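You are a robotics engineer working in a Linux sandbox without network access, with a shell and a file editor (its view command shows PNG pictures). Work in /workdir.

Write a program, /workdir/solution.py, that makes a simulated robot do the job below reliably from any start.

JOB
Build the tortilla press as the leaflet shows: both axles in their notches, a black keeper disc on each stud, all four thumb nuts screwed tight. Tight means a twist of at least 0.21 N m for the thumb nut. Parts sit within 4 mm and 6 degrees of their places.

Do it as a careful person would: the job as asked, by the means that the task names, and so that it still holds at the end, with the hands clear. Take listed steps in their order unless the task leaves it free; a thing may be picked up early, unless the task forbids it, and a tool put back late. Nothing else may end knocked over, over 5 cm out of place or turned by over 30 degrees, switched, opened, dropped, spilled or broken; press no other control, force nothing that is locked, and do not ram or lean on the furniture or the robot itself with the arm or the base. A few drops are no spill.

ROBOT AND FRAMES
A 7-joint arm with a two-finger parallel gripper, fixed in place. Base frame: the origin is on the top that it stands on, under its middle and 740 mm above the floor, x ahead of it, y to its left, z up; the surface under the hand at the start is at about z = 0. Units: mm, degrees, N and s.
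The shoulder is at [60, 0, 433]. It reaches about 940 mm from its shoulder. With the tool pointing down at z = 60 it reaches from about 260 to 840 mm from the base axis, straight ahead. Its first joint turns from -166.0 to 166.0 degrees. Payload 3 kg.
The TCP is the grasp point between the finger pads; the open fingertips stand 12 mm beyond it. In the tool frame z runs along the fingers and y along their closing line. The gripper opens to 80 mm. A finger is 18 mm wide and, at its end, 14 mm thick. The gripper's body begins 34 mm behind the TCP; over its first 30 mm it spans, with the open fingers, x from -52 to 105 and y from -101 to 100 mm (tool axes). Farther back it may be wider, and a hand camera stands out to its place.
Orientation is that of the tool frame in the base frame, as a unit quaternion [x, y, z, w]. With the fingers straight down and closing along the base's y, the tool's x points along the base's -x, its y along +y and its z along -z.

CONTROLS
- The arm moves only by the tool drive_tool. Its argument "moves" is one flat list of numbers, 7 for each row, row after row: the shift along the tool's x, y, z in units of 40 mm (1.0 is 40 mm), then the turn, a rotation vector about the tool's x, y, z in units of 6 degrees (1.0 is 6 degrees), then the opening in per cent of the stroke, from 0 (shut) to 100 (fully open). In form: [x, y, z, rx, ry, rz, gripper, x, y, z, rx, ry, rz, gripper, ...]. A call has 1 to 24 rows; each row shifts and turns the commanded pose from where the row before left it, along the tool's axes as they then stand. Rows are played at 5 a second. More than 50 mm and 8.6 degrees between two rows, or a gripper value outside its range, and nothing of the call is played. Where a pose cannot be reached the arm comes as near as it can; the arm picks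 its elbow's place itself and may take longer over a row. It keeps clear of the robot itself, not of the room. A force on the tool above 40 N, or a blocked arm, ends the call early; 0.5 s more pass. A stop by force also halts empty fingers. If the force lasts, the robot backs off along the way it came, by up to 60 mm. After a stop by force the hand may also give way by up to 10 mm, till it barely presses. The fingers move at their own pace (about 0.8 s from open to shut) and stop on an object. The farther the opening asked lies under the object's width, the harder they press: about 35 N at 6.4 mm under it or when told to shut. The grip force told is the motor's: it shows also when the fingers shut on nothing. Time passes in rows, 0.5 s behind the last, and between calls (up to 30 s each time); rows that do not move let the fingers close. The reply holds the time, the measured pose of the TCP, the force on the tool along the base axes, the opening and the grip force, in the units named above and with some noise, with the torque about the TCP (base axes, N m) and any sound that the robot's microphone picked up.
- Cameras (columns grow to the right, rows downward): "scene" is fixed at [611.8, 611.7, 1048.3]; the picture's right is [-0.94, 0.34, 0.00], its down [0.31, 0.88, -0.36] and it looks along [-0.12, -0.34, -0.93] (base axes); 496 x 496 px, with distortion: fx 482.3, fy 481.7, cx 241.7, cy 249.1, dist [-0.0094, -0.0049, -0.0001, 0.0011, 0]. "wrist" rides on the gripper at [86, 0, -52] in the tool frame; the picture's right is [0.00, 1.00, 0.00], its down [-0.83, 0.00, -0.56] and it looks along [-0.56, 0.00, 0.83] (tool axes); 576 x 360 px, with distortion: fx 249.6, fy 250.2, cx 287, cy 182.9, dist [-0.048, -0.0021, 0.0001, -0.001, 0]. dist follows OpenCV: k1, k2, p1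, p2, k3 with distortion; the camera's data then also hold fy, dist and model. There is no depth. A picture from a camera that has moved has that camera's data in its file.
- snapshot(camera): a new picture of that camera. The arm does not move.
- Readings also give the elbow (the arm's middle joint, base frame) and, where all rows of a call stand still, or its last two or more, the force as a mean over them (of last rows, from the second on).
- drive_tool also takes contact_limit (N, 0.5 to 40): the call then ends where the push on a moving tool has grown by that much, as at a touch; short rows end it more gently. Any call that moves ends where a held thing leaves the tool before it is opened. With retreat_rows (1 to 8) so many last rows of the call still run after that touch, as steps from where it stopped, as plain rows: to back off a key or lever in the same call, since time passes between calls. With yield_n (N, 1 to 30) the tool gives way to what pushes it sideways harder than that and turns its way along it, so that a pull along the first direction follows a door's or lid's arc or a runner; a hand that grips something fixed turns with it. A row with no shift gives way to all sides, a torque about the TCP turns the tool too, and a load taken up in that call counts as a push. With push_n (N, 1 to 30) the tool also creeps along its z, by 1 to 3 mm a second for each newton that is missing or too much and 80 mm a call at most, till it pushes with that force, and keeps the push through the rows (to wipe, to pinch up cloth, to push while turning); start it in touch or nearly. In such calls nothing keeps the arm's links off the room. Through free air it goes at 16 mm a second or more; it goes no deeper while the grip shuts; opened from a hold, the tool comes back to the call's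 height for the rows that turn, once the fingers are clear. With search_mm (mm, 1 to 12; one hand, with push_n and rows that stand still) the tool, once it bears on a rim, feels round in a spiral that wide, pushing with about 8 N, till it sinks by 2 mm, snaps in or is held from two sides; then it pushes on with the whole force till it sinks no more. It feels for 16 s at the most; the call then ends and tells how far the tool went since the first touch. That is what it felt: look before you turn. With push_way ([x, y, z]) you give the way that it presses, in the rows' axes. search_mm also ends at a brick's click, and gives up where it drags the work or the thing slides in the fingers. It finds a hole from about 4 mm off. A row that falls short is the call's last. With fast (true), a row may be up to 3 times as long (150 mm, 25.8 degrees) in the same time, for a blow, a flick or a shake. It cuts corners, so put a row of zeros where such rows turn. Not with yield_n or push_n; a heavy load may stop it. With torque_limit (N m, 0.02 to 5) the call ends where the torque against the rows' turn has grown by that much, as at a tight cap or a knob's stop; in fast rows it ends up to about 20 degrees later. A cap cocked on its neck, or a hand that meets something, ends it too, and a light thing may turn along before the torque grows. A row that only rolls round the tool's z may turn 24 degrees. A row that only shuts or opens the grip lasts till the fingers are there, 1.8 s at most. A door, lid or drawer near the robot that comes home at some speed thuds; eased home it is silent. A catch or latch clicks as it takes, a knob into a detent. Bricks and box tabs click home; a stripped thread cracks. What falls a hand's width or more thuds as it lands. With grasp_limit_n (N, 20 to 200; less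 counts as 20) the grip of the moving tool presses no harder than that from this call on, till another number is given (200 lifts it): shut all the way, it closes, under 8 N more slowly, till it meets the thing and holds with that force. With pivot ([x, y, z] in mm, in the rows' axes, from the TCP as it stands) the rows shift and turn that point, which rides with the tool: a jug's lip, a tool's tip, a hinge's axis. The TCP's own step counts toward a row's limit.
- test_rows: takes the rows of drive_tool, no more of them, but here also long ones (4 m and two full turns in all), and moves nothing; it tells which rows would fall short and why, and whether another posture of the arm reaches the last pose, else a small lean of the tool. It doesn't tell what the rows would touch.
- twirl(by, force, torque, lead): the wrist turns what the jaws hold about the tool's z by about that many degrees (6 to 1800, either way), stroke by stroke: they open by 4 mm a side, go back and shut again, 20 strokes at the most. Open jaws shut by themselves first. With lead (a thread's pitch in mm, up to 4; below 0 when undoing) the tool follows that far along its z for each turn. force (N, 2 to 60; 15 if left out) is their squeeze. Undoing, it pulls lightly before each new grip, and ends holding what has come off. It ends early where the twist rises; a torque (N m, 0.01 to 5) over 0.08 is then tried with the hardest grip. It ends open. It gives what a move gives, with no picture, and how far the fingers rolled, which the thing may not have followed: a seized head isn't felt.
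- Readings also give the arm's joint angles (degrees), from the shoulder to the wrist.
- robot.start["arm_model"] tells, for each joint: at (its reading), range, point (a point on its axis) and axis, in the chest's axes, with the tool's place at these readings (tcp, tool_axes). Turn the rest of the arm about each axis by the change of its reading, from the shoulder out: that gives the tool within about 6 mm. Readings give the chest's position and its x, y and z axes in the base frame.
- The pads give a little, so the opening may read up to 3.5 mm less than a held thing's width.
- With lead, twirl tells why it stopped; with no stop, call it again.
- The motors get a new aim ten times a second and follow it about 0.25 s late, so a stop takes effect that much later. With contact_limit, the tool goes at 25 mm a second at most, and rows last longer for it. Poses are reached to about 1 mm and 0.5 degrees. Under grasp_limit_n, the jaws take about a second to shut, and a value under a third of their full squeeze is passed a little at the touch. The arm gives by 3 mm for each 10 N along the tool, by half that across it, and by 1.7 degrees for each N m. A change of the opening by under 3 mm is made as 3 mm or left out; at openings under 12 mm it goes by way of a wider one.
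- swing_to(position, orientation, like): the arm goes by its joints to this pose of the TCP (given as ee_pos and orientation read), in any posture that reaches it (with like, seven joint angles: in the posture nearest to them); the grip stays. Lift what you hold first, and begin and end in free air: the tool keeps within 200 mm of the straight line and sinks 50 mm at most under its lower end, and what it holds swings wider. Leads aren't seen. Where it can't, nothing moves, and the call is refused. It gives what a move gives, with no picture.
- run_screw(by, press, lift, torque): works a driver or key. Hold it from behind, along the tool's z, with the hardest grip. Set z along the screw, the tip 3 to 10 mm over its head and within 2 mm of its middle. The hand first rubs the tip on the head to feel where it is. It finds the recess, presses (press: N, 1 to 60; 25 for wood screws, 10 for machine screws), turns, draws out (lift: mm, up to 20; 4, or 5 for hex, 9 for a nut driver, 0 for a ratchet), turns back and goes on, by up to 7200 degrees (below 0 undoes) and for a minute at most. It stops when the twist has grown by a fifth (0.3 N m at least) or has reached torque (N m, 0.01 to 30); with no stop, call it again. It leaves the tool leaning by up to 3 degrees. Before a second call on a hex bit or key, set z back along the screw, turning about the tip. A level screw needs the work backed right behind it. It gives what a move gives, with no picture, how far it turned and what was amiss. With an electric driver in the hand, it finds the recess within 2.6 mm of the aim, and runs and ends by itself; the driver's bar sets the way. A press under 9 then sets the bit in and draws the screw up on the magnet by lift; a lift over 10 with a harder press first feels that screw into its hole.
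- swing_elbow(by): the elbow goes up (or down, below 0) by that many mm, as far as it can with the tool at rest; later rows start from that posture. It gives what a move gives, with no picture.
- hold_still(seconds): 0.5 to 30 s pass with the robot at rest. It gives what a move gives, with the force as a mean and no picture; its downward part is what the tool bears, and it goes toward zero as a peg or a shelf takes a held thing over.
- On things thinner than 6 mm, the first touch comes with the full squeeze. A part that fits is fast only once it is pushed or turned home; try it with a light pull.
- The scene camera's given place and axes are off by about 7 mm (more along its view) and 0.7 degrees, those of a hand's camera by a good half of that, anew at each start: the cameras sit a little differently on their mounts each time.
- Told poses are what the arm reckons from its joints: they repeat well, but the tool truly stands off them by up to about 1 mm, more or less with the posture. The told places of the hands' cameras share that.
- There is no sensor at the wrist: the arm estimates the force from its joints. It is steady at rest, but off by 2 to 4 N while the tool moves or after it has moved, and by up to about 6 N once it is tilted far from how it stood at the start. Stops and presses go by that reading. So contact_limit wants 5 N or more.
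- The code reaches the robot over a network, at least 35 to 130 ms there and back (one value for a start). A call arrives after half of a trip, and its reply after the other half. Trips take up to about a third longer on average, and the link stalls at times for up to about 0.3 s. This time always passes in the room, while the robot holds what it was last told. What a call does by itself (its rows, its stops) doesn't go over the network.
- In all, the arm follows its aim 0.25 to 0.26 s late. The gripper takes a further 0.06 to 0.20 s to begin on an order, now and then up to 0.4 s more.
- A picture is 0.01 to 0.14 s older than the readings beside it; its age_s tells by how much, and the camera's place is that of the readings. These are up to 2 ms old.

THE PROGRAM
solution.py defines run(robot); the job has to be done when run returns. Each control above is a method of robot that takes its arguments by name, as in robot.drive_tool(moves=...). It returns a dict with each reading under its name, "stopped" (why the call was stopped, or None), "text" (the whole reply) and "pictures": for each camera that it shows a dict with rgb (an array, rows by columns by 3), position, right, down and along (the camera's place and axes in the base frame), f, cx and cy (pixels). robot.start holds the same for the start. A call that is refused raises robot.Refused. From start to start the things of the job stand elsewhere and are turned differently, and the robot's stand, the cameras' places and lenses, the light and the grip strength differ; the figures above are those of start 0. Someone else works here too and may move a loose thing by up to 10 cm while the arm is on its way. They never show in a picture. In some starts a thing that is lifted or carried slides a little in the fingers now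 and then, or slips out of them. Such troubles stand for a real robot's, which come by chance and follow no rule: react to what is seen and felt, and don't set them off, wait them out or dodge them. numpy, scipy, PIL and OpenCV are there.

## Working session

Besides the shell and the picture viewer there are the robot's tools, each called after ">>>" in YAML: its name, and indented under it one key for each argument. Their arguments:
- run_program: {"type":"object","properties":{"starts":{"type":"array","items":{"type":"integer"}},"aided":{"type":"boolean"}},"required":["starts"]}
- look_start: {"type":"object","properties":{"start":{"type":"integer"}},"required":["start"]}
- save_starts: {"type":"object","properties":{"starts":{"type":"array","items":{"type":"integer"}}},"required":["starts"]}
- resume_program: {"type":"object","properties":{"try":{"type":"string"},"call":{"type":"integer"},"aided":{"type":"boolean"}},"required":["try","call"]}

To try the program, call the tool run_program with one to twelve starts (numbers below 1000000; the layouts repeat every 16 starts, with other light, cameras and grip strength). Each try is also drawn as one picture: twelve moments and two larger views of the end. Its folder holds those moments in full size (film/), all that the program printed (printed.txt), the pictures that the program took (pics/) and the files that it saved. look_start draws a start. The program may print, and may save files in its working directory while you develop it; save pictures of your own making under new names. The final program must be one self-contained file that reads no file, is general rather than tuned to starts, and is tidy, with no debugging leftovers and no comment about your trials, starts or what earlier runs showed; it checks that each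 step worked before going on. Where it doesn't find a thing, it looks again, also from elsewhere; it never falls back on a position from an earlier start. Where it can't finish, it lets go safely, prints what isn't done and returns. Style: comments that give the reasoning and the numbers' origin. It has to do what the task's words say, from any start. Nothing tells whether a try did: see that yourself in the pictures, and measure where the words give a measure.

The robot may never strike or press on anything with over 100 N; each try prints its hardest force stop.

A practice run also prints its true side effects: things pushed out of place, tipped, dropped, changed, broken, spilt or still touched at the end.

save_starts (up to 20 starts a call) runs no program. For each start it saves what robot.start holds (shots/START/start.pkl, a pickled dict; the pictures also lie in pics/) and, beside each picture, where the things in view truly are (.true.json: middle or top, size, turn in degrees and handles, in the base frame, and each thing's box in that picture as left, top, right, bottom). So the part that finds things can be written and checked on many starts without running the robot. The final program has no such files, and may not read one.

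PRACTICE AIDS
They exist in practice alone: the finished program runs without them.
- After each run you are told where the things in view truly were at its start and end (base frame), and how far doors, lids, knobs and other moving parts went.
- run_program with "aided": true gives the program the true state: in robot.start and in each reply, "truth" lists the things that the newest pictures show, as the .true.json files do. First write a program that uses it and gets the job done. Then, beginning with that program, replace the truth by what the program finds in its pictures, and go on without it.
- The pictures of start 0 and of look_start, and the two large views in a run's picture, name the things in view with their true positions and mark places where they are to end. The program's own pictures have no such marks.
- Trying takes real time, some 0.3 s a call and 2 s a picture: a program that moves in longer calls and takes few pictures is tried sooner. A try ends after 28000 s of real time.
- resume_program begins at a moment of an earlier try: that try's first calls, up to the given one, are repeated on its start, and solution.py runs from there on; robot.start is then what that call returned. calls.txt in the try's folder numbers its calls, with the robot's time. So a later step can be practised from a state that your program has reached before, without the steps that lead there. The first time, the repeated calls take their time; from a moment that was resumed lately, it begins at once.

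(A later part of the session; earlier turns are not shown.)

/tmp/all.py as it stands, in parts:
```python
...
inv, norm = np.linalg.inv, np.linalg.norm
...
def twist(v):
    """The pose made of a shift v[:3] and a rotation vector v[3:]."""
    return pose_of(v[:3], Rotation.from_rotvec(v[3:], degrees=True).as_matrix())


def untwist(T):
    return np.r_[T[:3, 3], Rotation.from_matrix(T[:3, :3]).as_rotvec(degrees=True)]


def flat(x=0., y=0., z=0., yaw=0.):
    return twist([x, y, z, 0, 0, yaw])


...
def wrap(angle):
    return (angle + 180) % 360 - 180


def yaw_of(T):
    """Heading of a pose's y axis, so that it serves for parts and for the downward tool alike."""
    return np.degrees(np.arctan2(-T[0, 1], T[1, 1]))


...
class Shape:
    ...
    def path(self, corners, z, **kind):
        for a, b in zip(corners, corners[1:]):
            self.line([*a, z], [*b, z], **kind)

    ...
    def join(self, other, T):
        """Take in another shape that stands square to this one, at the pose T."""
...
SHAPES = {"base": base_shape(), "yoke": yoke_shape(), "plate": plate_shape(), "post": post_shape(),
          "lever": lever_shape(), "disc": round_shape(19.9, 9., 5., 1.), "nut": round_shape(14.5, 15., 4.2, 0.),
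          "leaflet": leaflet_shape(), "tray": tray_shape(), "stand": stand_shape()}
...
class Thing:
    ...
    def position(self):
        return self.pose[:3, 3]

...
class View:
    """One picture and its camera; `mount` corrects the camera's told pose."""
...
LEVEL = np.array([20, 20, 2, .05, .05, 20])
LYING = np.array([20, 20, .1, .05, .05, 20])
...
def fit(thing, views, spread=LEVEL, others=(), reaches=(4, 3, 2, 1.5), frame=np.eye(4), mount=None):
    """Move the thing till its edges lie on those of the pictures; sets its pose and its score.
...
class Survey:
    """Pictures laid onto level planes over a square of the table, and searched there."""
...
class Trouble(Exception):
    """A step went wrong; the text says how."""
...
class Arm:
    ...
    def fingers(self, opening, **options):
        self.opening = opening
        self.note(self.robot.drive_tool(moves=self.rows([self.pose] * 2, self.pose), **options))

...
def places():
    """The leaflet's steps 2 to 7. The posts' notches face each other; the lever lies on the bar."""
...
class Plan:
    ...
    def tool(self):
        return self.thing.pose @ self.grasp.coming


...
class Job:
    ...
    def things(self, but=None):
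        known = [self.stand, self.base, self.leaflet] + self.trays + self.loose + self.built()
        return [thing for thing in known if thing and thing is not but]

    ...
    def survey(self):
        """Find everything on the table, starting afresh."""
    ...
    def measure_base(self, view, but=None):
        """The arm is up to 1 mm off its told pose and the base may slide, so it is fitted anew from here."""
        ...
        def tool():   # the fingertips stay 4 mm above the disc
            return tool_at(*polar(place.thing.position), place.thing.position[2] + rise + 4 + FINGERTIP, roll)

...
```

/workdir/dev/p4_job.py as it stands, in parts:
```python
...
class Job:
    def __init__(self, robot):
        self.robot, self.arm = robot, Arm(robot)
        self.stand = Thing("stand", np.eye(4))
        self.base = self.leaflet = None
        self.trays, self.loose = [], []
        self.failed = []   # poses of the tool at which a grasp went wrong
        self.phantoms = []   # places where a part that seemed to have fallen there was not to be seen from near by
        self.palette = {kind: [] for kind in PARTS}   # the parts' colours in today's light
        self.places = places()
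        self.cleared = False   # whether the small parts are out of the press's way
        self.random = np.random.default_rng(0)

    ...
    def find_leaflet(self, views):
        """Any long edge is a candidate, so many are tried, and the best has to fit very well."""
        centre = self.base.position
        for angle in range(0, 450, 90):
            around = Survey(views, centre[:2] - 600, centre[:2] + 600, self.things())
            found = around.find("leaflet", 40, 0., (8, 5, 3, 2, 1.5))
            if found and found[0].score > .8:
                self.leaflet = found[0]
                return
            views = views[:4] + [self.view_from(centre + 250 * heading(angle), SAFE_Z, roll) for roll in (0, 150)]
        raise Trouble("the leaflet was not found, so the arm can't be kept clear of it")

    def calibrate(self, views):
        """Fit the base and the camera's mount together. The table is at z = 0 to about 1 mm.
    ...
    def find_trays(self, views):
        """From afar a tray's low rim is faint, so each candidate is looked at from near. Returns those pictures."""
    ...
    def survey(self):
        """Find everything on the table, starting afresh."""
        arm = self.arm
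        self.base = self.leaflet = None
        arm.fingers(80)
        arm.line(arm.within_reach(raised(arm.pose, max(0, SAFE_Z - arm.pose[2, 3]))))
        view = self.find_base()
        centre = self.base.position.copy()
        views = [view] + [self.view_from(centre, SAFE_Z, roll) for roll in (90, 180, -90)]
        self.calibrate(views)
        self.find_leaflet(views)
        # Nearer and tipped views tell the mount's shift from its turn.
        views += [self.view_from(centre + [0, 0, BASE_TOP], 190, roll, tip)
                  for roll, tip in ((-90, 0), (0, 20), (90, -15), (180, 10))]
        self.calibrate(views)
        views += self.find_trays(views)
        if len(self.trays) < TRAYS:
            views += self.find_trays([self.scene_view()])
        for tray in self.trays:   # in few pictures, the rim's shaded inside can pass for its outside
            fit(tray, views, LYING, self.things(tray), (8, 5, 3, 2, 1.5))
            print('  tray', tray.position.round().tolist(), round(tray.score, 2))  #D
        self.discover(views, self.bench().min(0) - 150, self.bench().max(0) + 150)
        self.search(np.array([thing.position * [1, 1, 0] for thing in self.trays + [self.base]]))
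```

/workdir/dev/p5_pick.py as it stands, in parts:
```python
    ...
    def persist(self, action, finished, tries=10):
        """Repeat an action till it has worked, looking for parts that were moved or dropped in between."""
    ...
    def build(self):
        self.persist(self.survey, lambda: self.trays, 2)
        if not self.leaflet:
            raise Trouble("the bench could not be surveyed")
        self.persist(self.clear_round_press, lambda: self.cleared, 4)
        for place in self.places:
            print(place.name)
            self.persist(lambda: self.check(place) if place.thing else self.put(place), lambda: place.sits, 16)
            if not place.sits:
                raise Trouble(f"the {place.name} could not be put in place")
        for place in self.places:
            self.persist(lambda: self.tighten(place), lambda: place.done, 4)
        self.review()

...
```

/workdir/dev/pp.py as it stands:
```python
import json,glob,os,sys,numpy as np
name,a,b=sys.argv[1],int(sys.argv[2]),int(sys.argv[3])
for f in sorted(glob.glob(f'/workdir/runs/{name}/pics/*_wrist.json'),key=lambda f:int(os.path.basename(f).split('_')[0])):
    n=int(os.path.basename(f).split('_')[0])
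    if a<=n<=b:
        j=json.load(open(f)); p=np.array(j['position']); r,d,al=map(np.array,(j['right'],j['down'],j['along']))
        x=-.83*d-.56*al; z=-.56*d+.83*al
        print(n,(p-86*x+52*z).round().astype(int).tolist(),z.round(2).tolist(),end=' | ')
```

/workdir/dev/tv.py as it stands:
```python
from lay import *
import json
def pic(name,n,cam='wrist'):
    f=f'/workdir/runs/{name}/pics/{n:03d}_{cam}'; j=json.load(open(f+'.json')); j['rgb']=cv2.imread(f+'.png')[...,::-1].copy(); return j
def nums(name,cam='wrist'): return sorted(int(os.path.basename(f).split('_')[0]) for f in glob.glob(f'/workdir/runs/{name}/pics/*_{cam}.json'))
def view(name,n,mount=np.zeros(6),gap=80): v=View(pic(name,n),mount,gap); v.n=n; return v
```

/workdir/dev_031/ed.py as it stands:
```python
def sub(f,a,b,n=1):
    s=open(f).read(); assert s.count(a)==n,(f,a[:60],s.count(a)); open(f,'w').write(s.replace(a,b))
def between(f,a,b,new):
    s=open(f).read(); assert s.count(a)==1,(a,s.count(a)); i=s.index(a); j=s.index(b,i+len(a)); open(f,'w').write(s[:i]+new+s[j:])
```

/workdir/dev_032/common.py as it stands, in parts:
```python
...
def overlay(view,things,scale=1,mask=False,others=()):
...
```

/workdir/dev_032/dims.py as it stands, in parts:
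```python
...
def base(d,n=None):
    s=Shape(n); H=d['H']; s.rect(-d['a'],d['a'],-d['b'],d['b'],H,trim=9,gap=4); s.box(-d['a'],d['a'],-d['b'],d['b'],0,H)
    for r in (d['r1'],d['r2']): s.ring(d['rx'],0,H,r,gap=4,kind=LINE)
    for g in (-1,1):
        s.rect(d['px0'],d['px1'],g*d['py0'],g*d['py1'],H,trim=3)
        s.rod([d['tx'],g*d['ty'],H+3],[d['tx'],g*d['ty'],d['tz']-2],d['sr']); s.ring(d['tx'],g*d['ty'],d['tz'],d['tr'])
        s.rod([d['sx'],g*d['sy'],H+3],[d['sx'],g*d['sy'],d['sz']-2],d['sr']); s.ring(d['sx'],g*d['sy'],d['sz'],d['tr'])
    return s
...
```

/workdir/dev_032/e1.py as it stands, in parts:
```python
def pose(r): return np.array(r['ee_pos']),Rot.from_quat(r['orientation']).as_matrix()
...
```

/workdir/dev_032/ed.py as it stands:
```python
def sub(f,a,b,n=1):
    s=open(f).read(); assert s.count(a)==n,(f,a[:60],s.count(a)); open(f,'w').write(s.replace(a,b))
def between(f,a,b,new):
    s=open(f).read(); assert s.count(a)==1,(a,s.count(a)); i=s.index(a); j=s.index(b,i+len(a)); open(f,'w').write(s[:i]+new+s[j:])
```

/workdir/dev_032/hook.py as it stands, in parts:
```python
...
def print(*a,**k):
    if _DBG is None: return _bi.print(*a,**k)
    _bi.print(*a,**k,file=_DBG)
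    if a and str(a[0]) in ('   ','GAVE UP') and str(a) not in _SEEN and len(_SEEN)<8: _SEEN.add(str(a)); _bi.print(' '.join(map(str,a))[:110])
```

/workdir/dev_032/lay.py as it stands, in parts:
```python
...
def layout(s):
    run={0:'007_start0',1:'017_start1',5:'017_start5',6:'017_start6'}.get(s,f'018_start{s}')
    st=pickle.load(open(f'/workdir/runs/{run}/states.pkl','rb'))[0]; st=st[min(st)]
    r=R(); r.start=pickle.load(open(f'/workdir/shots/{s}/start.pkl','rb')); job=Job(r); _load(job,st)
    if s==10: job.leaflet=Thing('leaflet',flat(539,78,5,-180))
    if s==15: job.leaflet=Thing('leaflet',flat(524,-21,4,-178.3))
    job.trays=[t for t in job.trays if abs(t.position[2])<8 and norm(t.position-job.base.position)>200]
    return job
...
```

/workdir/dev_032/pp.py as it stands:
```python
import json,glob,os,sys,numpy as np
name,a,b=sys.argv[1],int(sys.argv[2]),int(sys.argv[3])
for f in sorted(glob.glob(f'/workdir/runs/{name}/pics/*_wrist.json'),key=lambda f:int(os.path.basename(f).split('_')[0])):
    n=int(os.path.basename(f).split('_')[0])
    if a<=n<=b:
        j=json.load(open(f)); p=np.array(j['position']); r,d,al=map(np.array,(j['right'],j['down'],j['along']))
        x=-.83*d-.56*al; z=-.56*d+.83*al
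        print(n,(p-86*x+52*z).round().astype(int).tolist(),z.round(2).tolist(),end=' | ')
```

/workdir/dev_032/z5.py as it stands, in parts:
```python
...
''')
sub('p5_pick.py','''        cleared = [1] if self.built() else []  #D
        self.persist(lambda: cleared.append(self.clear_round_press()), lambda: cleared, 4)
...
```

```bash
cd /workdir/dev; export OMP_NUM_THREADS=1 OPENBLAS_NUM_THREADS=1; python pp.py 037_start147 0 60; echo; cat > a16.py <<'E'
from tv import *
name=sys.argv[1]; s=int(name.split('start')[1])%16; N=nums(name)[1:]; SC=nums(name,'scene')[1:]
job=layout(s); print('true base',job.base.position,yaw_of(job.base.pose),'leaflet',job.leaflet.position,yaw_of(job.leaflet.pose))
job.leaflet=job.base=None; job.trays=[]; job.loose=[]; job.arm.mount=np.zeros(6)
job.arm.fingers=job.arm.line=lambda *a,**k:None
def vf(target,z,roll,tip=0):
    v=view(name,N.pop(0),job.arm.mount); print('  view',v.n,target.round(),z,roll,v.tool[:3,3].round()); return v
job.view_from=vf; job.scene_view=lambda:View(pic(name,SC.pop(0),'scene'))
old=Survey.find
def find(self,kind,*a,**k):
    f=old(self,kind,*a,**k)
    if kind in('base','leaflet'): print(kind,[(x.position.round().tolist(),round(yaw_of(x.pose)),round(x.score,2),round(x.shown)) for x in f[:4]])
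    return f
Survey.find=find
job.search=lambda *a:None
try: job.survey()
except Trouble as e: print(e)
print(job.arm.mount,[(t.kind,t.position.round().tolist(),round(yaw_of(t.pose)),round(t.score,2)) for t in job.things()])
E
python a16.py 037_start147 > /tmp/147.txt & python a16.py 037_start151 > /tmp/151.txt; wait; cat /tmp/147.txt /tmp/151.txt
```

```text
0 [243, 432, 315] [0.0, 0.0, -1.0] | 5 [458, 263, 340] [0.0, 0.0, -1.0] | 8 [589, 237, 341] [-0.0, 0.01, -1.0] | 11 [616, 378, 339] [-0.01, -0.0, -1.0] | 15 [474, 405, 340] [0.01, -0.01, -1.0] | 21 [684, 278, 340] [0.0, 0.0, -1.0] | 25 [801, 278, 340] [0.0, 0.0, -1.0] | 28 [462, 489, 341] [0.0, 0.0, -1.0] | 32 [599, 578, 340] [-0.01, 0.0, -1.0] | 35 [228, 244, 340] [0.01, 0.0, -1.0] | 39 [370, 363, 339] [-0.0, -0.0, -1.0] | 43 [426, 54, 341] [0.0, -0.0, -1.0] | 47 [623, 32, 341] [-0.01, -0.0, -1.0] | 50 [685, 277, 341] [0.01, -0.0, -1.0] | 54 [801, 278, 341] [-0.0, 0.0, -1.0] | 60 [457, 262, 341] [0.0, 0.01, -1.0] | 
true base [535.8 328.9   0.5] 179.64783592030207 leaflet [470.6  22.7   3.1] -173.85094686842734
base [([543.0, 319.0, -1.0], 180, 0.8, 568), ([761.0, 296.0, -0.0], -90, 0.32, 576), ([792.0, 417.0, 1.0], 90, 0.3, 564), ([760.0, 366.0, -1.0], 90, 0.27, 563)]
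  view 5 [543. 319.  -1.] 340.0 0 [458. 263. 340.]
base [([531.0, 321.0, 0.0], 180, 0.92, 683), ([759.0, 369.0, 0.0], 91, 0.3, 561), ([763.0, 308.0, -3.0], -90, 0.26, 595)]
  view 8 [531. 321.   0.] 340.0 90 [589. 237. 340.]
  view 11 [531. 321.   0.] 340.0 180 [616. 378. 339.]
  view 15 [531. 321.   0.] 340.0 -90 [474. 405. 340.]
  calibrated [0.35, 0.49]
leaflet [([470.0, 10.0, -4.0], -174, 0.61, 340), ([533.0, 18.0, -4.0], -173, 0.53, 264), ([387.0, 1.0, -4.0], -174, 0.5, 321), ([253.0, -253.0, 0.0], -104, 0.38, 209)]
  view 21 [778. 319.   0.] 340.0 0 [684. 278. 340.]
  view 25 [778. 319.   0.] 340.0 150 [801. 278. 339.]
leaflet [([470.0, 10.0, -4.0], -174, 0.61, 340), ([315.0, -8.0, -4.0], -174, 0.51, 229), ([387.0, 1.0, -4.0], -174, 0.5, 321), ([585.0, 630.0, -8.0], 0, 0.42, 301)]
  view 28 [528. 569.   0.] 340.0 0 [462. 489. 341.]
  view 32 [528. 569.   0.] 340.0 150 [599. 578. 340.]
leaflet [([470.0, 10.0, -4.0], -174, 0.61, 340), ([533.0, 18.0, -4.0], -173, 0.53, 264), ([387.0, 1.0, -4.0], -174, 0.5, 321), ([463.0, 203.0, -2.0], 7, 0.38, 451)]
  view 35 [278. 319.   0.] 340.0 0 [228. 244. 340.]
  view 39 [278. 319.   0.] 340.0 150 [370. 363. 339.]
leaflet [([476.0, 10.0, -2.0], -174, 0.79, 231), ([387.0, 0.0, -1.0], -173, 0.46, 217), ([544.0, 18.0, -4.0], -174, 0.41, 271), ([432.0, 448.0, -4.0], -180, 0.4, 338)]
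  view 43 [528.  69.   0.] 340.0 0 [426.  54. 341.]
  view 47 [528.  69.   0.] 340.0 150 [623.  32. 341.]
leaflet [([475.0, 16.0, -1.0], -174, 0.6, 282), ([550.0, 27.0, 2.0], -174, 0.52, 307), ([314.0, -2.0, -2.0], -174, 0.46, 94), ([633.0, 39.0, 1.0], -173, 0.4, 272)]
  view 50 [778. 319.   0.] 340.0 0 [685. 277. 340.]
  view 54 [778. 319.   0.] 340.0 150 [801. 278. 340.]
the leaflet was not found, so the arm can't be kept clear of it
[-2.1 -4.4 -2.1 -0.1  0.3  0.4] [('stand', [0.0, 0.0, 0.0], 0, 1.0), ('base', [528.0, 319.0, 0.0], 179, 0.49)]
true base [ 376.7 -429.9    0. ] 89.98589692095445 leaflet [  91.7 -387.6    3.3] 89.87166057645744
base [([379.0, -428.0, -3.0], 90, 0.83, 580), ([491.0, -720.0, 1.0], -95, 0.38, 648), ([480.0, -774.0, -0.0], 100, 0.33, 577), ([337.0, -344.0, -1.0], 1, 0.32, 580)]
  view 6 [ 379. -428.   -3.] 340.0 0 [ 317. -345.  340.]
base [([359.0, -427.0, 2.0], 85, 0.39, 682), ([267.0, -417.0, 2.0], 77, 0.25, 656)]
  view 8 [ 491. -720.    1.] 340.0 0 [ 439. -632.  340.]
base [([351.0, -753.0, -1.0], 59, 0.2, 645)]
  view 11 [ 494. -369.    0.] 340.0 0 [ 417. -303.  340.]
base [([367.0, -433.0, -5.0], 89, 0.91, 644), ([326.0, -462.0, 4.0], 179, 0.35, 622), ([365.0, -513.0, -1.0], -82, 0.21, 654)]
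  view 13 [ 367. -433.   -5.] 340.0 90 [ 282. -494.  340.]
  view 16 [ 367. -433.   -5.] 340.0 180 [ 428. -518.  340.]
  view 20 [ 367. -433.   -5.] 340.0 -90 [ 452. -373.  340.]
  calibrated [0.33, 0.62]
leaflet [([477.0, -185.0, -0.0], 92, 0.86, 119), ([474.0, -100.0, -0.0], 92, 0.84, 99), ([473.0, -34.0, -0.0], 91, 0.77, 63), ([87.0, -401.0, -2.0], 91, 0.62, 354)]
  view 23 [ 367. -433.   31.] 190 -90 [ 380. -424.  239.]
  view 25 [ 367. -433.   31.] 190 0 [ 390. -465.  241.]
  view 28 [ 367. -433.   31.] 190 90 [ 315. -470.  190.]
  view 30 [ 367. -433.   31.] 190 180 [ 360. -422.  315.]
  calibrated [0.62, 0.92]
  view 33 [ 386. -741.    0.] 300 90 [ 302. -751.  300.]
  view 35 [ 386. -741.    0.] 300 0 [ 353. -666.  301.]
  tray [386.0, -742.0, -0.0] 0.88
  view 38 [ 355. -136.   -1.] 300 90 [ 320. -211.  301.]
  view 40 [ 355. -136.   -1.] 300 0 [ 345. -131.  300.]
  tray [357.0, -130.0, 0.0] 0.4
  view 43 [ 370. -115.   -0.] 300 90 [ 341. -193.  300.]
  view 46 [ 370. -115.   -0.] 300 0 [ 360. -111.  300.]
  tray [364.0, -125.0, -0.0] 0.82
  tray [386.0, -741.0, -0.0] 0.87
  tray [364.0, -125.0, 0.0] 0.8
[ 4.2  2.6 -2.3 -0.3  0.6 -0.8] [('stand', [0.0, 0.0, 0.0], 0, 1.0), ('base', [375.0, -430.0, -0.0], 90, 0.92), ('leaflet', [477.0, -185.0, -0.0], 92, 0.86), ('tray', [386.0, -741.0, -0.0], 84, 0.87), ('tray', [364.0, -125.0, 0.0], 91, 0.8), ('plate', [428.0, -748.0, 4.0], 169, 0.76), ('yoke', [272.0, -729.0, 4.0], 174, 0.9), ('post', [334.0, -249.0, 4.0], -73, 0.91), ('post', [241.0, -216.0, 4.0], -114, 0.84), ('disc', [335.0, -155.0, 4.0], 0, 0.86), ('nut', [370.0, -84.0, 4.0], 0, 0.92), ('nut', [238.0, -409.0, -0.0], 0, 0.9), ('nut', [551.0, -482.0, -0.0], 0, 0.87)]
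```

```bash
cd /workdir/dev; export OMP_NUM_THREADS=1 OPENBLAS_NUM_THREADS=1; cat > a17.py <<'E'
from tv import *
SP=np.array([20, 20, .2, .02, .02, 20])
def first_views(name):
    N=nums(name)[1:]
    return N[2:6] if name=='037_start151' else N[:4]
def cal(base,views,reaches,mean=False):
    for v in views: v.pose=v.told
    pos=base.position[:2]
    if mean:
        each=[Thing('base',base.pose) for v in views]
        for t,v in zip(each,views): fit(t,[v],LEVEL,(),(16,12,8,6,4,3,2,1.5))
        pos=np.mean([t.position[:2] for t in each],0)
    t=Thing('base',flat(*pos,0,yaw_of(base.pose))); m=fit(t,views,SP,(),reaches,mount=np.zeros(6)); return t,m
rng=np.random.default_rng(int(sys.argv[1])); res=[]
names=sorted(os.path.basename(d) for d in glob.glob('/workdir/runs/037_start*')+glob.glob('/workdir/runs/032_start1[01]*'))[int(sys.argv[1])::2]
for name in names:
    job=layout(int(name.split('start')[1])%16); out=[]
    for k in range(3):
        views=[view(name,n) for n in first_views(name)]
        if k:
            d=rng.normal(size=6)*[3,3,3,.4,.4,.4]
            for v in views: v.told=v.told@twist(d); v.pose=v.told
        f=Survey(views[:1],job.base.position[:2]-200,job.base.position[:2]+200).find('base',2,0.,(6,4,3,2,1.5))
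        if not f or f[0].score<.55: out.append('nobase'); continue
        b=f[0]
        if abs(wrap(yaw_of(b.pose)-yaw_of(job.base.pose)))>90: b.pose=b.pose@flat(yaw=180)
        r=[cal(b,views,(6,5,4,3,2,1.5,1.5))[0].score,cal(b,views,(12,9,7,6,5,4,3,2,1.5,1.5))[0].score,cal(b,views,(20,16,12,9,7,6,5,4,3,2,1.5,1.5))[0].score,cal(b,views,(8,6,5,4,3,2,1.5,1.5),True)[0].score]
        res.append(r); out.append(' '.join('%.2f'%x for x in r))
    print(name,' | '.join(out),flush=True)
res=np.array(res); print((res<res.max(1,keepdims=True)-.03).sum(0),len(res),res.max(1).min())
E
(time python a17.py 0 > /tmp/c0.txt) 2>&1 | grep real & python a17.py 1 > /tmp/c1.txt; wait; cat /tmp/c0.txt /tmp/c1.txt; grep -h -m1 calibrated /workdir/runs/0[23]*/debug.txt | grep -o '\[0\.[0-9]*, 0\.[0-9]*\]' | python -c "
import sys; print(sorted(max(eval(l)) for l in sys.stdin))"
```

```text
real	0m44.034s
032_start105 0.91 0.91 0.91 0.91 | 0.91 0.91 0.91 0.91 | 0.91 0.91 0.91 0.91
032_start107 0.91 0.91 0.91 0.91 | 0.49 0.91 0.91 0.91 | 0.91 0.91 0.91 0.91
032_start109 0.93 0.92 0.93 0.93 | 0.92 0.92 0.92 0.92 | 0.92 0.92 0.92 0.92
032_start113 0.88 0.88 0.88 0.88 | 0.88 0.88 0.88 0.88 | 0.88 0.88 0.88 0.88
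032_start116 0.90 0.90 0.90 0.90 | 0.44 0.90 0.90 0.90 | 0.90 0.90 0.90 0.90
037_start144 0.93 0.93 0.93 0.93 | 0.93 0.93 0.93 0.93 | 0.47 0.93 0.93 0.93
037_start146 0.40 0.85 0.85 0.85 | 0.85 0.85 0.85 0.85 | 0.38 0.85 0.85 0.85
037_start148 0.87 0.87 0.87 0.87 | 0.88 0.87 0.88 0.88 | 0.48 0.87 0.87 0.87
037_start150 0.91 0.91 0.91 0.91 | 0.91 0.91 0.91 0.91 | 0.91 0.91 0.91 0.91
037_start152 0.90 0.90 0.89 0.90 | 0.90 0.89 0.89 0.89 | 0.90 0.90 0.90 0.90
037_start155 0.88 0.88 0.88 0.88 | 0.88 0.88 0.88 0.88 | 0.88 0.88 0.88 0.88
[6 0 0 0] 33 0.8486889796246758
032_start106 0.91 0.91 0.91 0.91 | 0.91 0.91 0.91 0.91 | 0.91 0.91 0.90 0.91
032_start108 0.89 0.89 0.89 0.89 | 0.88 0.89 0.89 0.89 | 0.89 0.89 0.89 0.89
032_start111 0.91 0.91 0.91 0.91 | 0.40 0.35 0.91 0.39 | 0.92 0.92 0.91 0.92
032_start115 0.90 0.90 0.90 0.90 | 0.90 0.90 0.90 0.90 | 0.90 0.90 0.90 0.90
032_start118 0.92 0.92 0.92 0.92 | 0.92 0.92 0.92 0.92 | 0.47 0.92 0.92 0.92
037_start145 0.92 0.92 0.92 0.92 | 0.92 0.92 0.92 0.92 | 0.92 0.92 0.92 0.92
037_start147 0.46 0.92 0.92 0.92 | 0.41 0.92 0.92 0.92 | 0.42 0.49 0.92 0.92
037_start149 0.90 0.90 0.90 0.90 | 0.90 0.90 0.90 0.90 | 0.90 0.90 0.90 0.90
037_start151 0.44 0.92 0.92 0.92 | 0.42 0.57 0.92 0.92 | 0.45 0.92 0.92 0.92
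037_start153 0.91 0.91 0.91 0.91 | 0.91 0.92 0.92 0.91 | 0.92 0.92 0.92 0.92
037_start156 0.88 0.88 0.88 0.88 | 0.43 0.43 0.88 0.88 | 0.45 0.88 0.88 0.88
[10  4  0  1] 33 0.8820590832576982
[0.84, 0.87, 0.87, 0.88, 0.88, 0.89, 0.9, 0.9, 0.9, 0.9, 0.9, 0.9, 0.91, 0.91, 0.91, 0.91, 0.91, 0.91, 0.91, 0.92, 0.92, 0.93, 0.93, 0.93]
```

```bash
cd /workdir/dev; export OMP_NUM_THREADS=1 OPENBLAS_NUM_THREADS=1; python - <<'E'
from ed import *
between('p4_job.py','''        One picture can mistake the base's ends for each other, so both ways round are tried.
''','''    def find_trays(''','''        One picture can mistake the base's ends for each other, so both ways round are tried. A mount
        that is far off puts the edges up to 15 pixels out, so the fit is also begun with a wide reach.
        """
        spread, near = np.array([20, 20, .2, .02, .02, 20]), (6, 5, 4, 3, 2, 1.5, 1.5)

        def remount(mount):
            for view in views:
                view.pose = view.told @ twist(mount)

        fits = []
        for yaw, reaches in itertools.product((0, 180), (near, (20, 16, 12, 9, 7) + near)):
            remount(self.arm.mount)
            rival = Thing("base", flat(*self.base.position[:2], 0, yaw_of(self.base.pose) + yaw))
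            fits.append((rival, fit(rival, views, spread, (), reaches, mount=self.arm.mount)))
        base, mount = max(fits, key=lambda pair: pair[0].score)
        print('  calibrated', [round(rival.score, 2) for rival, _ in fits])  #D
        if base.score < .7:   # the base is large and plain, so its true fit scores over 0.8
            raise Trouble("the camera could not be calibrated on the press base")
        self.base, self.arm.mount = base, mount
        remount(mount)

''')
E
cat > a18.py <<'E'
from tv import *
import builtins
def first_views(name):
    N=nums(name)[1:]
    return N[2:6] if name=='037_start151' else N[:4]
names=sorted(os.path.basename(d) for d in glob.glob('/workdir/runs/037_start*')+glob.glob('/workdir/runs/032_start1[01]*')+glob.glob('/workdir/runs/031_start9[45]'))[int(sys.argv[1])::2]
for name in names:
    job=layout(int(name.split('start')[1])%16); true=job.leaflet; job.leaflet=None; job.trays=[]; job.loose=[]; job.arm.mount=np.zeros(6)
    views=[view(name,n) for n in first_views(name)]
    job.base=Survey(views[:1],job.base.position[:2]-200,job.base.position[:2]+200).find('base',2,0.,(6,4,3,2,1.5))[0]
    t0=time.time(); job.calibrate(views); t0=time.time()-t0; c=job.base.position
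    f=Survey(views,c[:2]-600,c[:2]+600,job.things()).find('leaflet',40,0.,(8,5,3,2,1.5))
    ok=[norm(x.position-true.position)<12 for x in f]
    print(name,'%.1fs'%t0,'true',[(round(x.score,2),round(x.shown)) for x,o in zip(f,ok) if o][:1],'false',[(round(x.score,2),round(x.shown)) for x,o in zip(f,ok) if not o][:3],flush=True)
E
python a18.py 0 > /tmp/c0.txt & python a18.py 1 > /tmp/c1.txt; wait; cat /tmp/c0.txt /tmp/c1.txt | paste - -
```

```text
  calibrated [0.89, 0.9, 0.58, 0.58]	031_start94 0.9s true [(0.97, 291)] false [(0.61, 246), (0.53, 286), (0.49, 283)]
  calibrated [0.91, 0.91, 0.62, 0.62]	032_start105 0.8s true [(0.94, 256)] false [(0.51, 155), (0.47, 320), (0.45, 320)]
  calibrated [0.91, 0.91, 0.58, 0.58]	032_start107 0.7s true [(0.95, 266)] false [(0.52, 299), (0.5, 316), (0.44, 340)]
  calibrated [0.93, 0.93, 0.64, 0.64]	032_start109 0.8s true [(0.94, 307)] false [(0.53, 294), (0.53, 264), (0.52, 302)]
  calibrated [0.88, 0.88, 0.61, 0.61]	032_start113 0.8s true [(0.94, 327)] false [(0.65, 266), (0.55, 286), (0.55, 268)]
  calibrated [0.9, 0.9, 0.61, 0.61]	032_start116 0.8s true [(0.95, 339)] false [(0.51, 305), (0.5, 338), (0.49, 282)]
  calibrated [0.93, 0.93, 0.61, 0.61]	037_start144 0.8s true [(0.55, 265)] false [(0.55, 299), (0.54, 307), (0.52, 129)]
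  calibrated [0.4, 0.85, 0.33, 0.57]	037_start146 0.8s true [(0.95, 324)] false [(0.52, 295), (0.49, 269), (0.48, 305)]
  calibrated [0.87, 0.87, 0.59, 0.59]	037_start148 0.7s true [(0.95, 335)] false [(0.55, 283), (0.52, 341), (0.52, 263)]
  calibrated [0.91, 0.91, 0.62, 0.62]	037_start150 0.8s true [(0.95, 251)] false [(0.58, 287), (0.5, 307), (0.47, 244)]
  calibrated [0.9, 0.89, 0.6, 0.6]	037_start152 0.8s true [(0.93, 318)] false [(0.53, 295), (0.5, 305), (0.46, 288)]
  calibrated [0.88, 0.88, 0.57, 0.57]	037_start155 0.8s true [(0.94, 265)] false [(0.53, 309), (0.49, 301), (0.46, 318)]
  calibrated [0.9, 0.9, 0.62, 0.62]	031_start95 0.8s true [(0.91, 326)] false [(0.52, 312), (0.49, 270), (0.48, 347)]
  calibrated [0.91, 0.91, 0.59, 0.59]	032_start106 0.8s true [(0.94, 331)] false [(0.51, 314), (0.51, 308), (0.5, 323)]
  calibrated [0.89, 0.89, 0.59, 0.59]	032_start108 0.8s true [(0.59, 330)] false [(0.72, 238), (0.57, 284), (0.54, 261)]
  calibrated [0.91, 0.91, 0.63, 0.63]	032_start111 0.8s true [(0.91, 322)] false [(0.57, 285), (0.52, 316), (0.5, 312)]
  calibrated [0.9, 0.9, 0.63, 0.64]	032_start115 0.8s true [(0.92, 323)] false [(0.59, 256), (0.55, 300), (0.54, 313)]
  calibrated [0.92, 0.92, 0.35, 0.62]	032_start118 0.8s true [(0.95, 333)] false [(0.58, 278), (0.53, 306), (0.48, 282)]
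  calibrated [0.92, 0.92, 0.61, 0.61]	037_start145 0.8s true [(0.94, 347)] false [(0.58, 284), (0.55, 284), (0.52, 316)]
  calibrated [0.46, 0.92, 0.35, 0.64]	037_start147 0.8s true [(0.92, 331)] false [(0.55, 296), (0.55, 280), (0.52, 315)]
  calibrated [0.9, 0.9, 0.6, 0.6]	037_start149 0.8s true [(0.96, 316)] false [(0.53, 300), (0.53, 272), (0.53, 318)]
  calibrated [0.44, 0.92, 0.32, 0.62]	037_start151 0.8s true [(0.91, 347)] false [(0.71, 107), (0.66, 106), (0.54, 206)]
  calibrated [0.91, 0.91, 0.63, 0.63]	037_start153 0.8s true [(0.94, 253)] false [(0.51, 157), (0.5, 319), (0.48, 313)]
  calibrated [0.88, 0.88, 0.57, 0.57]	037_start156 0.7s true [(0.95, 266)] false [(0.68, 242), (0.51, 324), (0.49, 267)]
```

```bash
cd /workdir/dev; export OMP_NUM_THREADS=1 OPENBLAS_NUM_THREADS=1; cat > a19.py <<'E'
from tv import *
name='037_start152'; N=nums(name)[1:]; job=layout(8); job.loose=[]; job.arm.mount=np.zeros(6)
job.calibrate([view(name,n) for n in N[:4]]); job.calibrate([view(name,n,job.arm.mount) for n in N[:8]])
for p in job.places: p.thing=Thing(p.kind,job.base.pose@p.poses[0])
views=[view(name,n,job.arm.mount,40) for n in N[-2:]]
for v in views: job.measure_base(v)
ims=[]
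for place in job.places[:5]:
    seen=Thing(place.kind,place.thing.pose); fit(seen,views,place.spread,job.things(place.thing),(6,4,3,2,1.5,1.5))
    print(place.kind,untwist(inv(place.thing.pose)@seen.pose).round(1),round(seen.score,2),round(seen.shown))
    if place.kind=='plate': ims=[overlay(v,[seen],2,others=job.things(place.thing)) for v in views]
cv2.imwrite('/tmp/o.png',np.vstack(ims)[...,::-1])
E
python a19.py; grep -h "review plate" /workdir/runs/03[02]*/debug.txt
```

```text
  calibrated [0.9, 0.9, 0.6, 0.6]
  calibrated [0.64, 0.64, 0.43, 0.43]
  review plate [0.5, -0.2, -0.4, 0.3, -0.9, 0.0] 0.78
  review plate [-0.7, -1.0, -0.9, 0.4, -1.2, 0.3] 0.78
  review plate [0.2, -0.1, -0.3, -0.2, -0.6, -0.4] 0.76
  review plate [-0.3, -0.5, -0.1, -0.0, -0.8, 0.2] 0.72
  review plate [0.2, -0.2, -0.4, 0.0, -0.8, 0.2] 0.79
  review plate [-0.0, 0.9, -0.2, -0.0, -0.9, 0.1] 0.75
  review plate [-0.2, 0.8, -0.0, -0.3, -0.6, 0.3] 0.74
  review plate [0.7, 0.3, -0.9, -0.2, -0.6, 0.1] 0.73
  review plate [-0.2, -0.8, -0.5, 0.0, -0.9, 0.2] 0.78
  review plate [0.5, -0.7, -0.7, 0.1, -0.9, 0.1] 0.77
  review plate [0.1, -0.1, -0.3, 0.2, -0.9, 0.1] 0.76
  review plate [0.3, -0.4, -0.4, 0.3, -0.8, -0.0] 0.77
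  review plate [-0.0, 0.1, -0.1, 0.4, -0.8, -0.3] 0.75
  review plate [0.3, -0.3, -0.2, 0.0, -0.7, -0.1] 0.78
  review plate [-0.0, -0.9, -0.1, -0.0, -0.6, 0.1] 0.78
  review plate [-0.7, 0.4, 0.6, 0.1, -0.7, -0.1] 0.74
  review plate [0.5, 0.4, -0.4, 0.1, -0.7, 0.2] 0.82
  review plate [0.0, -0.7, -0.3, 0.2, -0.9, 0.1] 0.78
  review plate [0.2, 0.3, -0.1, 0.0, -0.7, -0.3] 0.78
  review plate [0.4, -1.4, -0.7, -0.1, -0.8, -0.1] 0.84
  review plate [0.3, 0.9, -0.2, -0.0, -0.8, 0.0] 0.80
  review plate [0.2, -0.3, -0.1, -0.1, -0.6, -0.0] 0.78Traceback (most recent call last):
  File "/workdir/dev/a19.py", line 3, in <module>
    job.calibrate([view(name,n) for n in N[:4]]); job.calibrate([view(name,n,job.arm.mount) for n in N[:8]])
                                                  ~~~~~~~~~~~~~^^^^^^^^^^^^^^^^^^^^^^^^^^^^^^^^^^^^^^^^^^^^^
  File "/tmp/all.py", line 1606, in calibrate
    raise Trouble("the camera could not be calibrated on the press base")
common.Trouble: the camera could not be calibrated on the press base
```

```bash
cd /workdir/dev; export OMP_NUM_THREADS=1 OPENBLAS_NUM_THREADS=1; python pp.py 037_start152 0 45; echo; for f in /workdir/runs/0[23]*/debug.txt; do grep calibrated $f | sed -n 2p | grep -o '\[0\.[0-9]*, 0\.[0-9]*\]'; done | python -c "
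import sys; print(sorted(max(eval(l)) for l in sys.stdin))"; python a16.py 037_start152 | cut -c1-260; python - <<'E'
from tv import *
name='037_start152'; N=nums(name)[1:]
cv2.imwrite('/tmp/o.png',np.vstack([np.hstack([pic(name,n)['rgb'] for n in row]) for row in (N[4:6],N[6:8],N[-2:])])[...,::-1])
E
```

```text
0 [-6, 435, 298] [0.01, 0.0, -1.0] | 8 [436, 275, 341] [0.01, -0.0, -1.0] | 14 [582, 246, 341] [-0.0, 0.0, -1.0] | 16 [606, 388, 341] [-0.0, -0.01, -1.0] | 20 [463, 412, 341] [0.0, -0.0, -1.0] | 23 [515, 340, 189] [-0.0, 0.0, -1.0] | 25 [555, 352, 191] [-0.27, -0.2, -0.94] | 28 [557, 280, 190] [-0.15, 0.21, -0.97] | 30 [511, 320, 191] [0.14, 0.1, -0.99] | 33 [823, 234, 298] [-0.0, 0.01, -1.0] | 35 [729, 281, 300] [0.0, 0.0, -1.0] | 38 [254, 298, 300] [-0.01, -0.0, -1.0] | 40 [167, 304, 300] [0.01, 0.01, -1.0] | 
[0.85, 0.87, 0.88, 0.88, 0.89, 0.89, 0.9, 0.9, 0.9, 0.9, 0.9, 0.9, 0.9, 0.9, 0.9, 0.91, 0.91, 0.91, 0.91, 0.91, 0.92, 0.92, 0.92, 0.93]
true base [518.9 333.8   0.4] 85.8568535013273 leaflet [454.3  13.8   4.1] -177.63287199612452
base [([518.0, 335.0, 3.0], 85, 0.83, 568), ([431.0, 261.0, -1.0], 90, 0.33, 573), ([422.0, 335.0, -2.0], -91, 0.32, 583), ([527.0, 381.0, -1.0], -97, 0.29, 575)]
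  view 8 [518. 335.   3.] 340.0 0 [436. 275. 341.]
base [([523.0, 329.0, 0.0], 86, 0.91, 623), ([605.0, 325.0, 1.0], 90, 0.23, 629), ([691.0, 376.0, -5.0], -89, 0.23, 626)]
  view 14 [523. 329.   0.] 340.0 90 [582. 246. 341.]
  view 16 [523. 329.   0.] 340.0 180 [606. 388. 340.]
  view 20 [523. 329.   0.] 340.0 -90 [463. 412. 341.]
  calibrated [0.9, 0.9, 0.6, 0.6]
leaflet [([456.0, 10.0, 6.0], -178, 0.93, 318), ([374.0, 7.0, 5.0], -178, 0.53, 295), ([425.0, 628.0, -5.0], 0, 0.49, 305), ([152.0, 437.0, -6.0], 180, 0.46, 288)]
  view 23 [523. 329.  36.] 190 -90 [515. 340. 189.]
  view 25 [523. 329.  36.] 190 0 [555. 352. 190.]
  view 28 [523. 329.  36.] 190 90 [557. 281. 190.]
  view 30 [523. 329.  36.] 190 180 [511. 320. 191.]
  calibrated [0.64, 0.64, 0.43, 0.43]
the camera could not be calibrated on the press base
[ 2.2 -0.3  0.8 -0.1 -0.1 -0.1] [('stand', [0.0, 0.0, 0.0], 0, 1.0), ('base', [523.0, 330.0, -0.0], 85, 0.9), ('leaflet', [456.0, 10.0, 6.0], -178, 0.93)]
```

View /tmp/o.png

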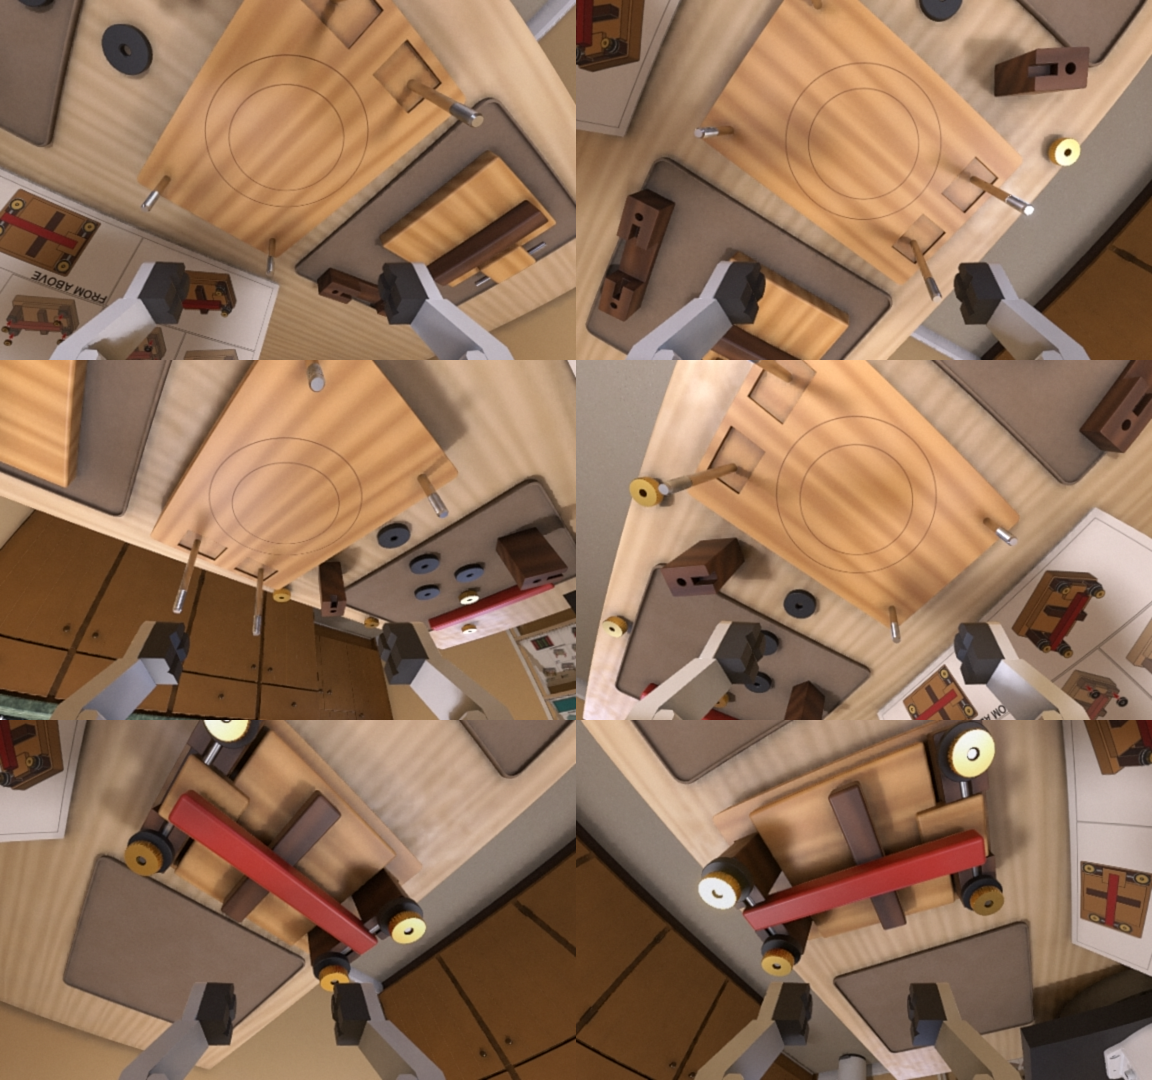

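```bash
cd /workdir/dev; export OMP_NUM_THREADS=1 OPENBLAS_NUM_THREADS=1; head -45 /workdir/runs/037_start152/calls.txt | paste - - - ; cat > a20.py <<'E'
from tv import *
name='037_start152'; N=nums(name); job=layout(8); B=job.base.pose
SP=np.array([20, 20, .2, .02, .02, 20]); W=(20,16,12,9,7,6,5,4,3,2,1.5,1.5)
for grp in (N[1:5],N[5:9]):
    vs=[view(name,n) for n in grp]; t=Thing('base',B); m=fit(t,vs,SP,(),W,mount=np.zeros(6)); print(grp,t.position,yaw_of(t.pose),t.score,m)
    out=[]
    for n in N[:13]:
        t=Thing('base',B); fit(t,[view(name,n,m)],LYING,(),W); out.append(f'{n}:{t.position[:2].round(1)} {yaw_of(t.pose):.1f} {t.score:.2f} age{pic(name,n)["age_s"]}')
    print('   ',' | '.join(out))
E
python a20.py
```

```text
1 1.0 s drive_tool	2 2.1 s drive_tool	3 2.2 s snapshot
4 5.9 s drive_tool	5 7.6 s swing_to	6 12.0 s drive_tool
7 12.1 s snapshot	8 14.6 s drive_tool	9 16.4 s swing_to
10 20.4 s drive_tool	11 20.5 s snapshot	12 24.4 s drive_tool
13 24.4 s snapshot	14 29.9 s drive_tool	15 34.1 s drive_tool
16 34.2 s snapshot	17 41.4 s drive_tool	18 41.5 s snapshot
19 45.5 s drive_tool	20 45.6 s snapshot	21 49.7 s drive_tool
22 49.8 s snapshot	23 53.8 s drive_tool	24 53.9 s snapshot
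25 60.3 s drive_tool	26 60.4 s snapshot	27 64.2 s drive_tool
28 64.3 s snapshot	29 69.6 s drive_tool	30 69.7 s snapshot
31 73.5 s drive_tool	32 73.6 s snapshot	33 94.8 s drive_tool
34 96.4 s swing_to	35 101.9 s drive_tool	36 103.5 s drive_tool
37 103.6 s snapshot	38 109.3 s drive_tool	39 110.1 s drive_tool
40 110.2 s snapshot	41 114.2 s drive_tool	42 114.2 s snapshot
43 123.2 s drive_tool	44 123.3 s snapshot	45 126.3 s drive_tool
[8, 14, 16, 20] [522.6 330.3   0.4] 85.47785833838051 0.8959611723276197 [ 2.1 -0.1  0.5 -0.1 -0.1 -0.1]
    0:[530.8 331.7] 85.0 0.65 age0.04 | 8:[522.6 330.6] 85.6 0.91 age0.024 | 14:[522.8 330.1] 85.5 0.87 age0.046 | 16:[522.8 330.4] 85.4 0.91 age0.043 | 20:[522.4 330. ] 85.4 0.89 age0.038 | 23:[521.1 332.4] 85.6 0.88 age0.047 | 25:[522.9 330.8] 85.8 0.81 age0.02 | 28:[520.4 332.3] 85.5 0.79 age0.027 | 30:[520.4 332.7] 85.7 0.91 age0.047 | 33:[525.7 330.3] 85.2 0.66 age0.045 | 35:[522.8 329.2] 85.3 0.75 age0.043 | 38:[518.9 333.8] 85.9 0.00 age0.038 | 40:[526.6 332.4] 85.9 0.72 age0.032
[23, 25, 28, 30] [521.5 331.7   0.1] 87.69765956225534 0.7094373590015901 [ 0.7 -1.6  0.9 -0.3  0.8 -1.9]
    0:[537.8 351.2] 87.2 0.53 age0.04 | 8:[520.7 333.6] 87.7 0.90 age0.024 | 14:[519.9 328. ] 87.6 0.87 age0.046 | 16:[524.7 327.4] 87.4 0.92 age0.043 | 20:[525.2 332.1] 87.5 0.89 age0.038 | 23:[521.6 333.1] 87.7 0.86 age0.047 | 25:[521.6 331.6] 87.7 0.90 age0.02 | 28:[519.1 331.2] 87.4 0.60 age0.027 | 30:[521.4 331.8] 87.7 0.92 age0.047 | 33:[524.3 319.3] 87.3 0.49 age0.045 | 35:[522.1 320.6] 87.6 0.78 age0.043 | 38:[518.9 333.8] 85.9 0.00 age0.038 | 40:[526.  345.7] 88.3 0.53 age0.032
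```

```bash
cd /workdir/dev; export OMP_NUM_THREADS=1 OPENBLAS_NUM_THREADS=1; python - <<'E'
from ed import *
sub('p4_job.py','''        base, mount = max(fits, key=lambda pair: pair[0].score)
''','''        self.base, self.arm.mount = max(fits, key=lambda pair: pair[0].score)
''')
sub('p4_job.py','''        if base.score < .7:   # the base is large and plain, so its true fit scores over 0.8
            raise Trouble("the camera could not be calibrated on the press base")
        self.base, self.arm.mount = base, mount
        remount(mount)
''','''        remount(self.arm.mount)
''')
sub('p4_job.py','''        self.base = self.leaflet = None
        arm.fingers(80)
''','''        self.base, self.leaflet, arm.mount = None, None, np.zeros(6)
        arm.fingers(80)
''')
sub('p4_job.py','''        self.calibrate(views)
        self.find_leaflet(views)
''','''        self.calibrate(views)
        if self.base.score < .7:   # from afar, its true fit scores over 0.8
            raise Trouble("the camera could not be calibrated on the press base")
        self.find_leaflet(views)
''')
sub('p4_job.py','''            if found and found[0].score > .8:
''','''            found = [thing for thing in found if thing.shown > 180]   # more than one edge has to be in sight
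            if found and found[0].score > .8:
''')
sub('p5_pick.py','''self.persist(self.survey, lambda: self.trays, 2)''','''self.persist(self.survey, lambda: self.trays, 3)''')
E
python a19.py; python a16.py 037_start147 | tail -12 | cut -c1-700; python - <<'E'
from tv import *
print(SHAPES['leaflet'].weight.sum(), SHAPES['leaflet'].weight[SHAPES['leaflet'].search].sum())
E
```

```text
  calibrated [0.9, 0.9, 0.6, 0.6]
  calibrated [0.64, 0.64, 0.43, 0.43]
  base [1.6, 2.7, -0.1, -0.1, 0.1, 0.3] 0.65 0.65
  base [-2.2, 0.0, -0.3, -0.1, -0.0, -0.4] 0.64 0.64
yoke [ 2.7  0.1  3.9 -0.6 -2.8  0.2] 0.48 236
plate [ 2.9 -1.8 -0.7 -0.3  0.1  0.2] 0.6 483
post [-2.1 -0.5 -0.7  0.1 -0.4  1.1] 0.71 95
post [ 0.6  0.6  0.5 -0.3  0.6 -0.7] 0.57 105
lever [ 1.7 -0.2  0.  -0.6  0.5  0.2] 0.87 336
  view 28 [531. 321.  36.] 190 90 [462. 489. 341.]
  view 32 [531. 321.  36.] 190 180 [599. 578. 340.]
  calibrated [0.92, 0.92, 0.61, 0.61]
  view 35 [835. 323.   1.] 300 90 [228. 244. 340.]
  view 39 [835. 323.   1.] 300 0 [370. 363. 339.]
  tray [835.0, 319.0, -0.0] 0.78
  view 43 [220. 324.   1.] 300 90 [426.  54. 341.]
  view 47 [220. 324.   1.] 300 0 [623.  32. 341.]
  tray [219.0, 323.0, 0.0] 0.93
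  tray [835.0, 323.0, 0.0] 0.92
  tray [219.0, 324.0, 0.0] 0.85
[ 0.7  4.8  4.8 -0.3  0.2  0.3] [('stand', [0.0, 0.0, 0.0], 0, 1.0), ('base', [537.0, 328.0, -0.0], 180, 0.92), ('leaflet', [472.0, 21.0, 3.0], -174, 0.92), ('tray', [835.0, 323.0, 0.0], 1, 0.92), ('tray', [219.0, 324.0, 0.0], 0, 0.85), ('plate', [835.0, 368.0, 4.0], -179, 0.78), ('yoke', [836.0, 209.0, 4.0], 91, 0.88), ('lever', [118.0, 325.0, 4.0], -90, 0.88), ('post', [579.0, 191.0, -0.0], 146, 0.9), ('post', [236.0, 241.0, 4.0], -82, 0.88), ('disc', [296.0, 506.0, 0.0], 0, 0.96), ('disc', [249.0, 366.0, 4.0], 0, 0.9), ('disc', [342.0, 439.0, 4.0], 0, 0.82), ('disc', [249.0, 294.0, 4.0], 0, 0.79), ('nut', [501.0, 486.0, -0.0], 0, 0.95), ('nut', [406.0, 485.0, 0.0], 0, 0.92), ('nut', [179.
208.0 106.0
```

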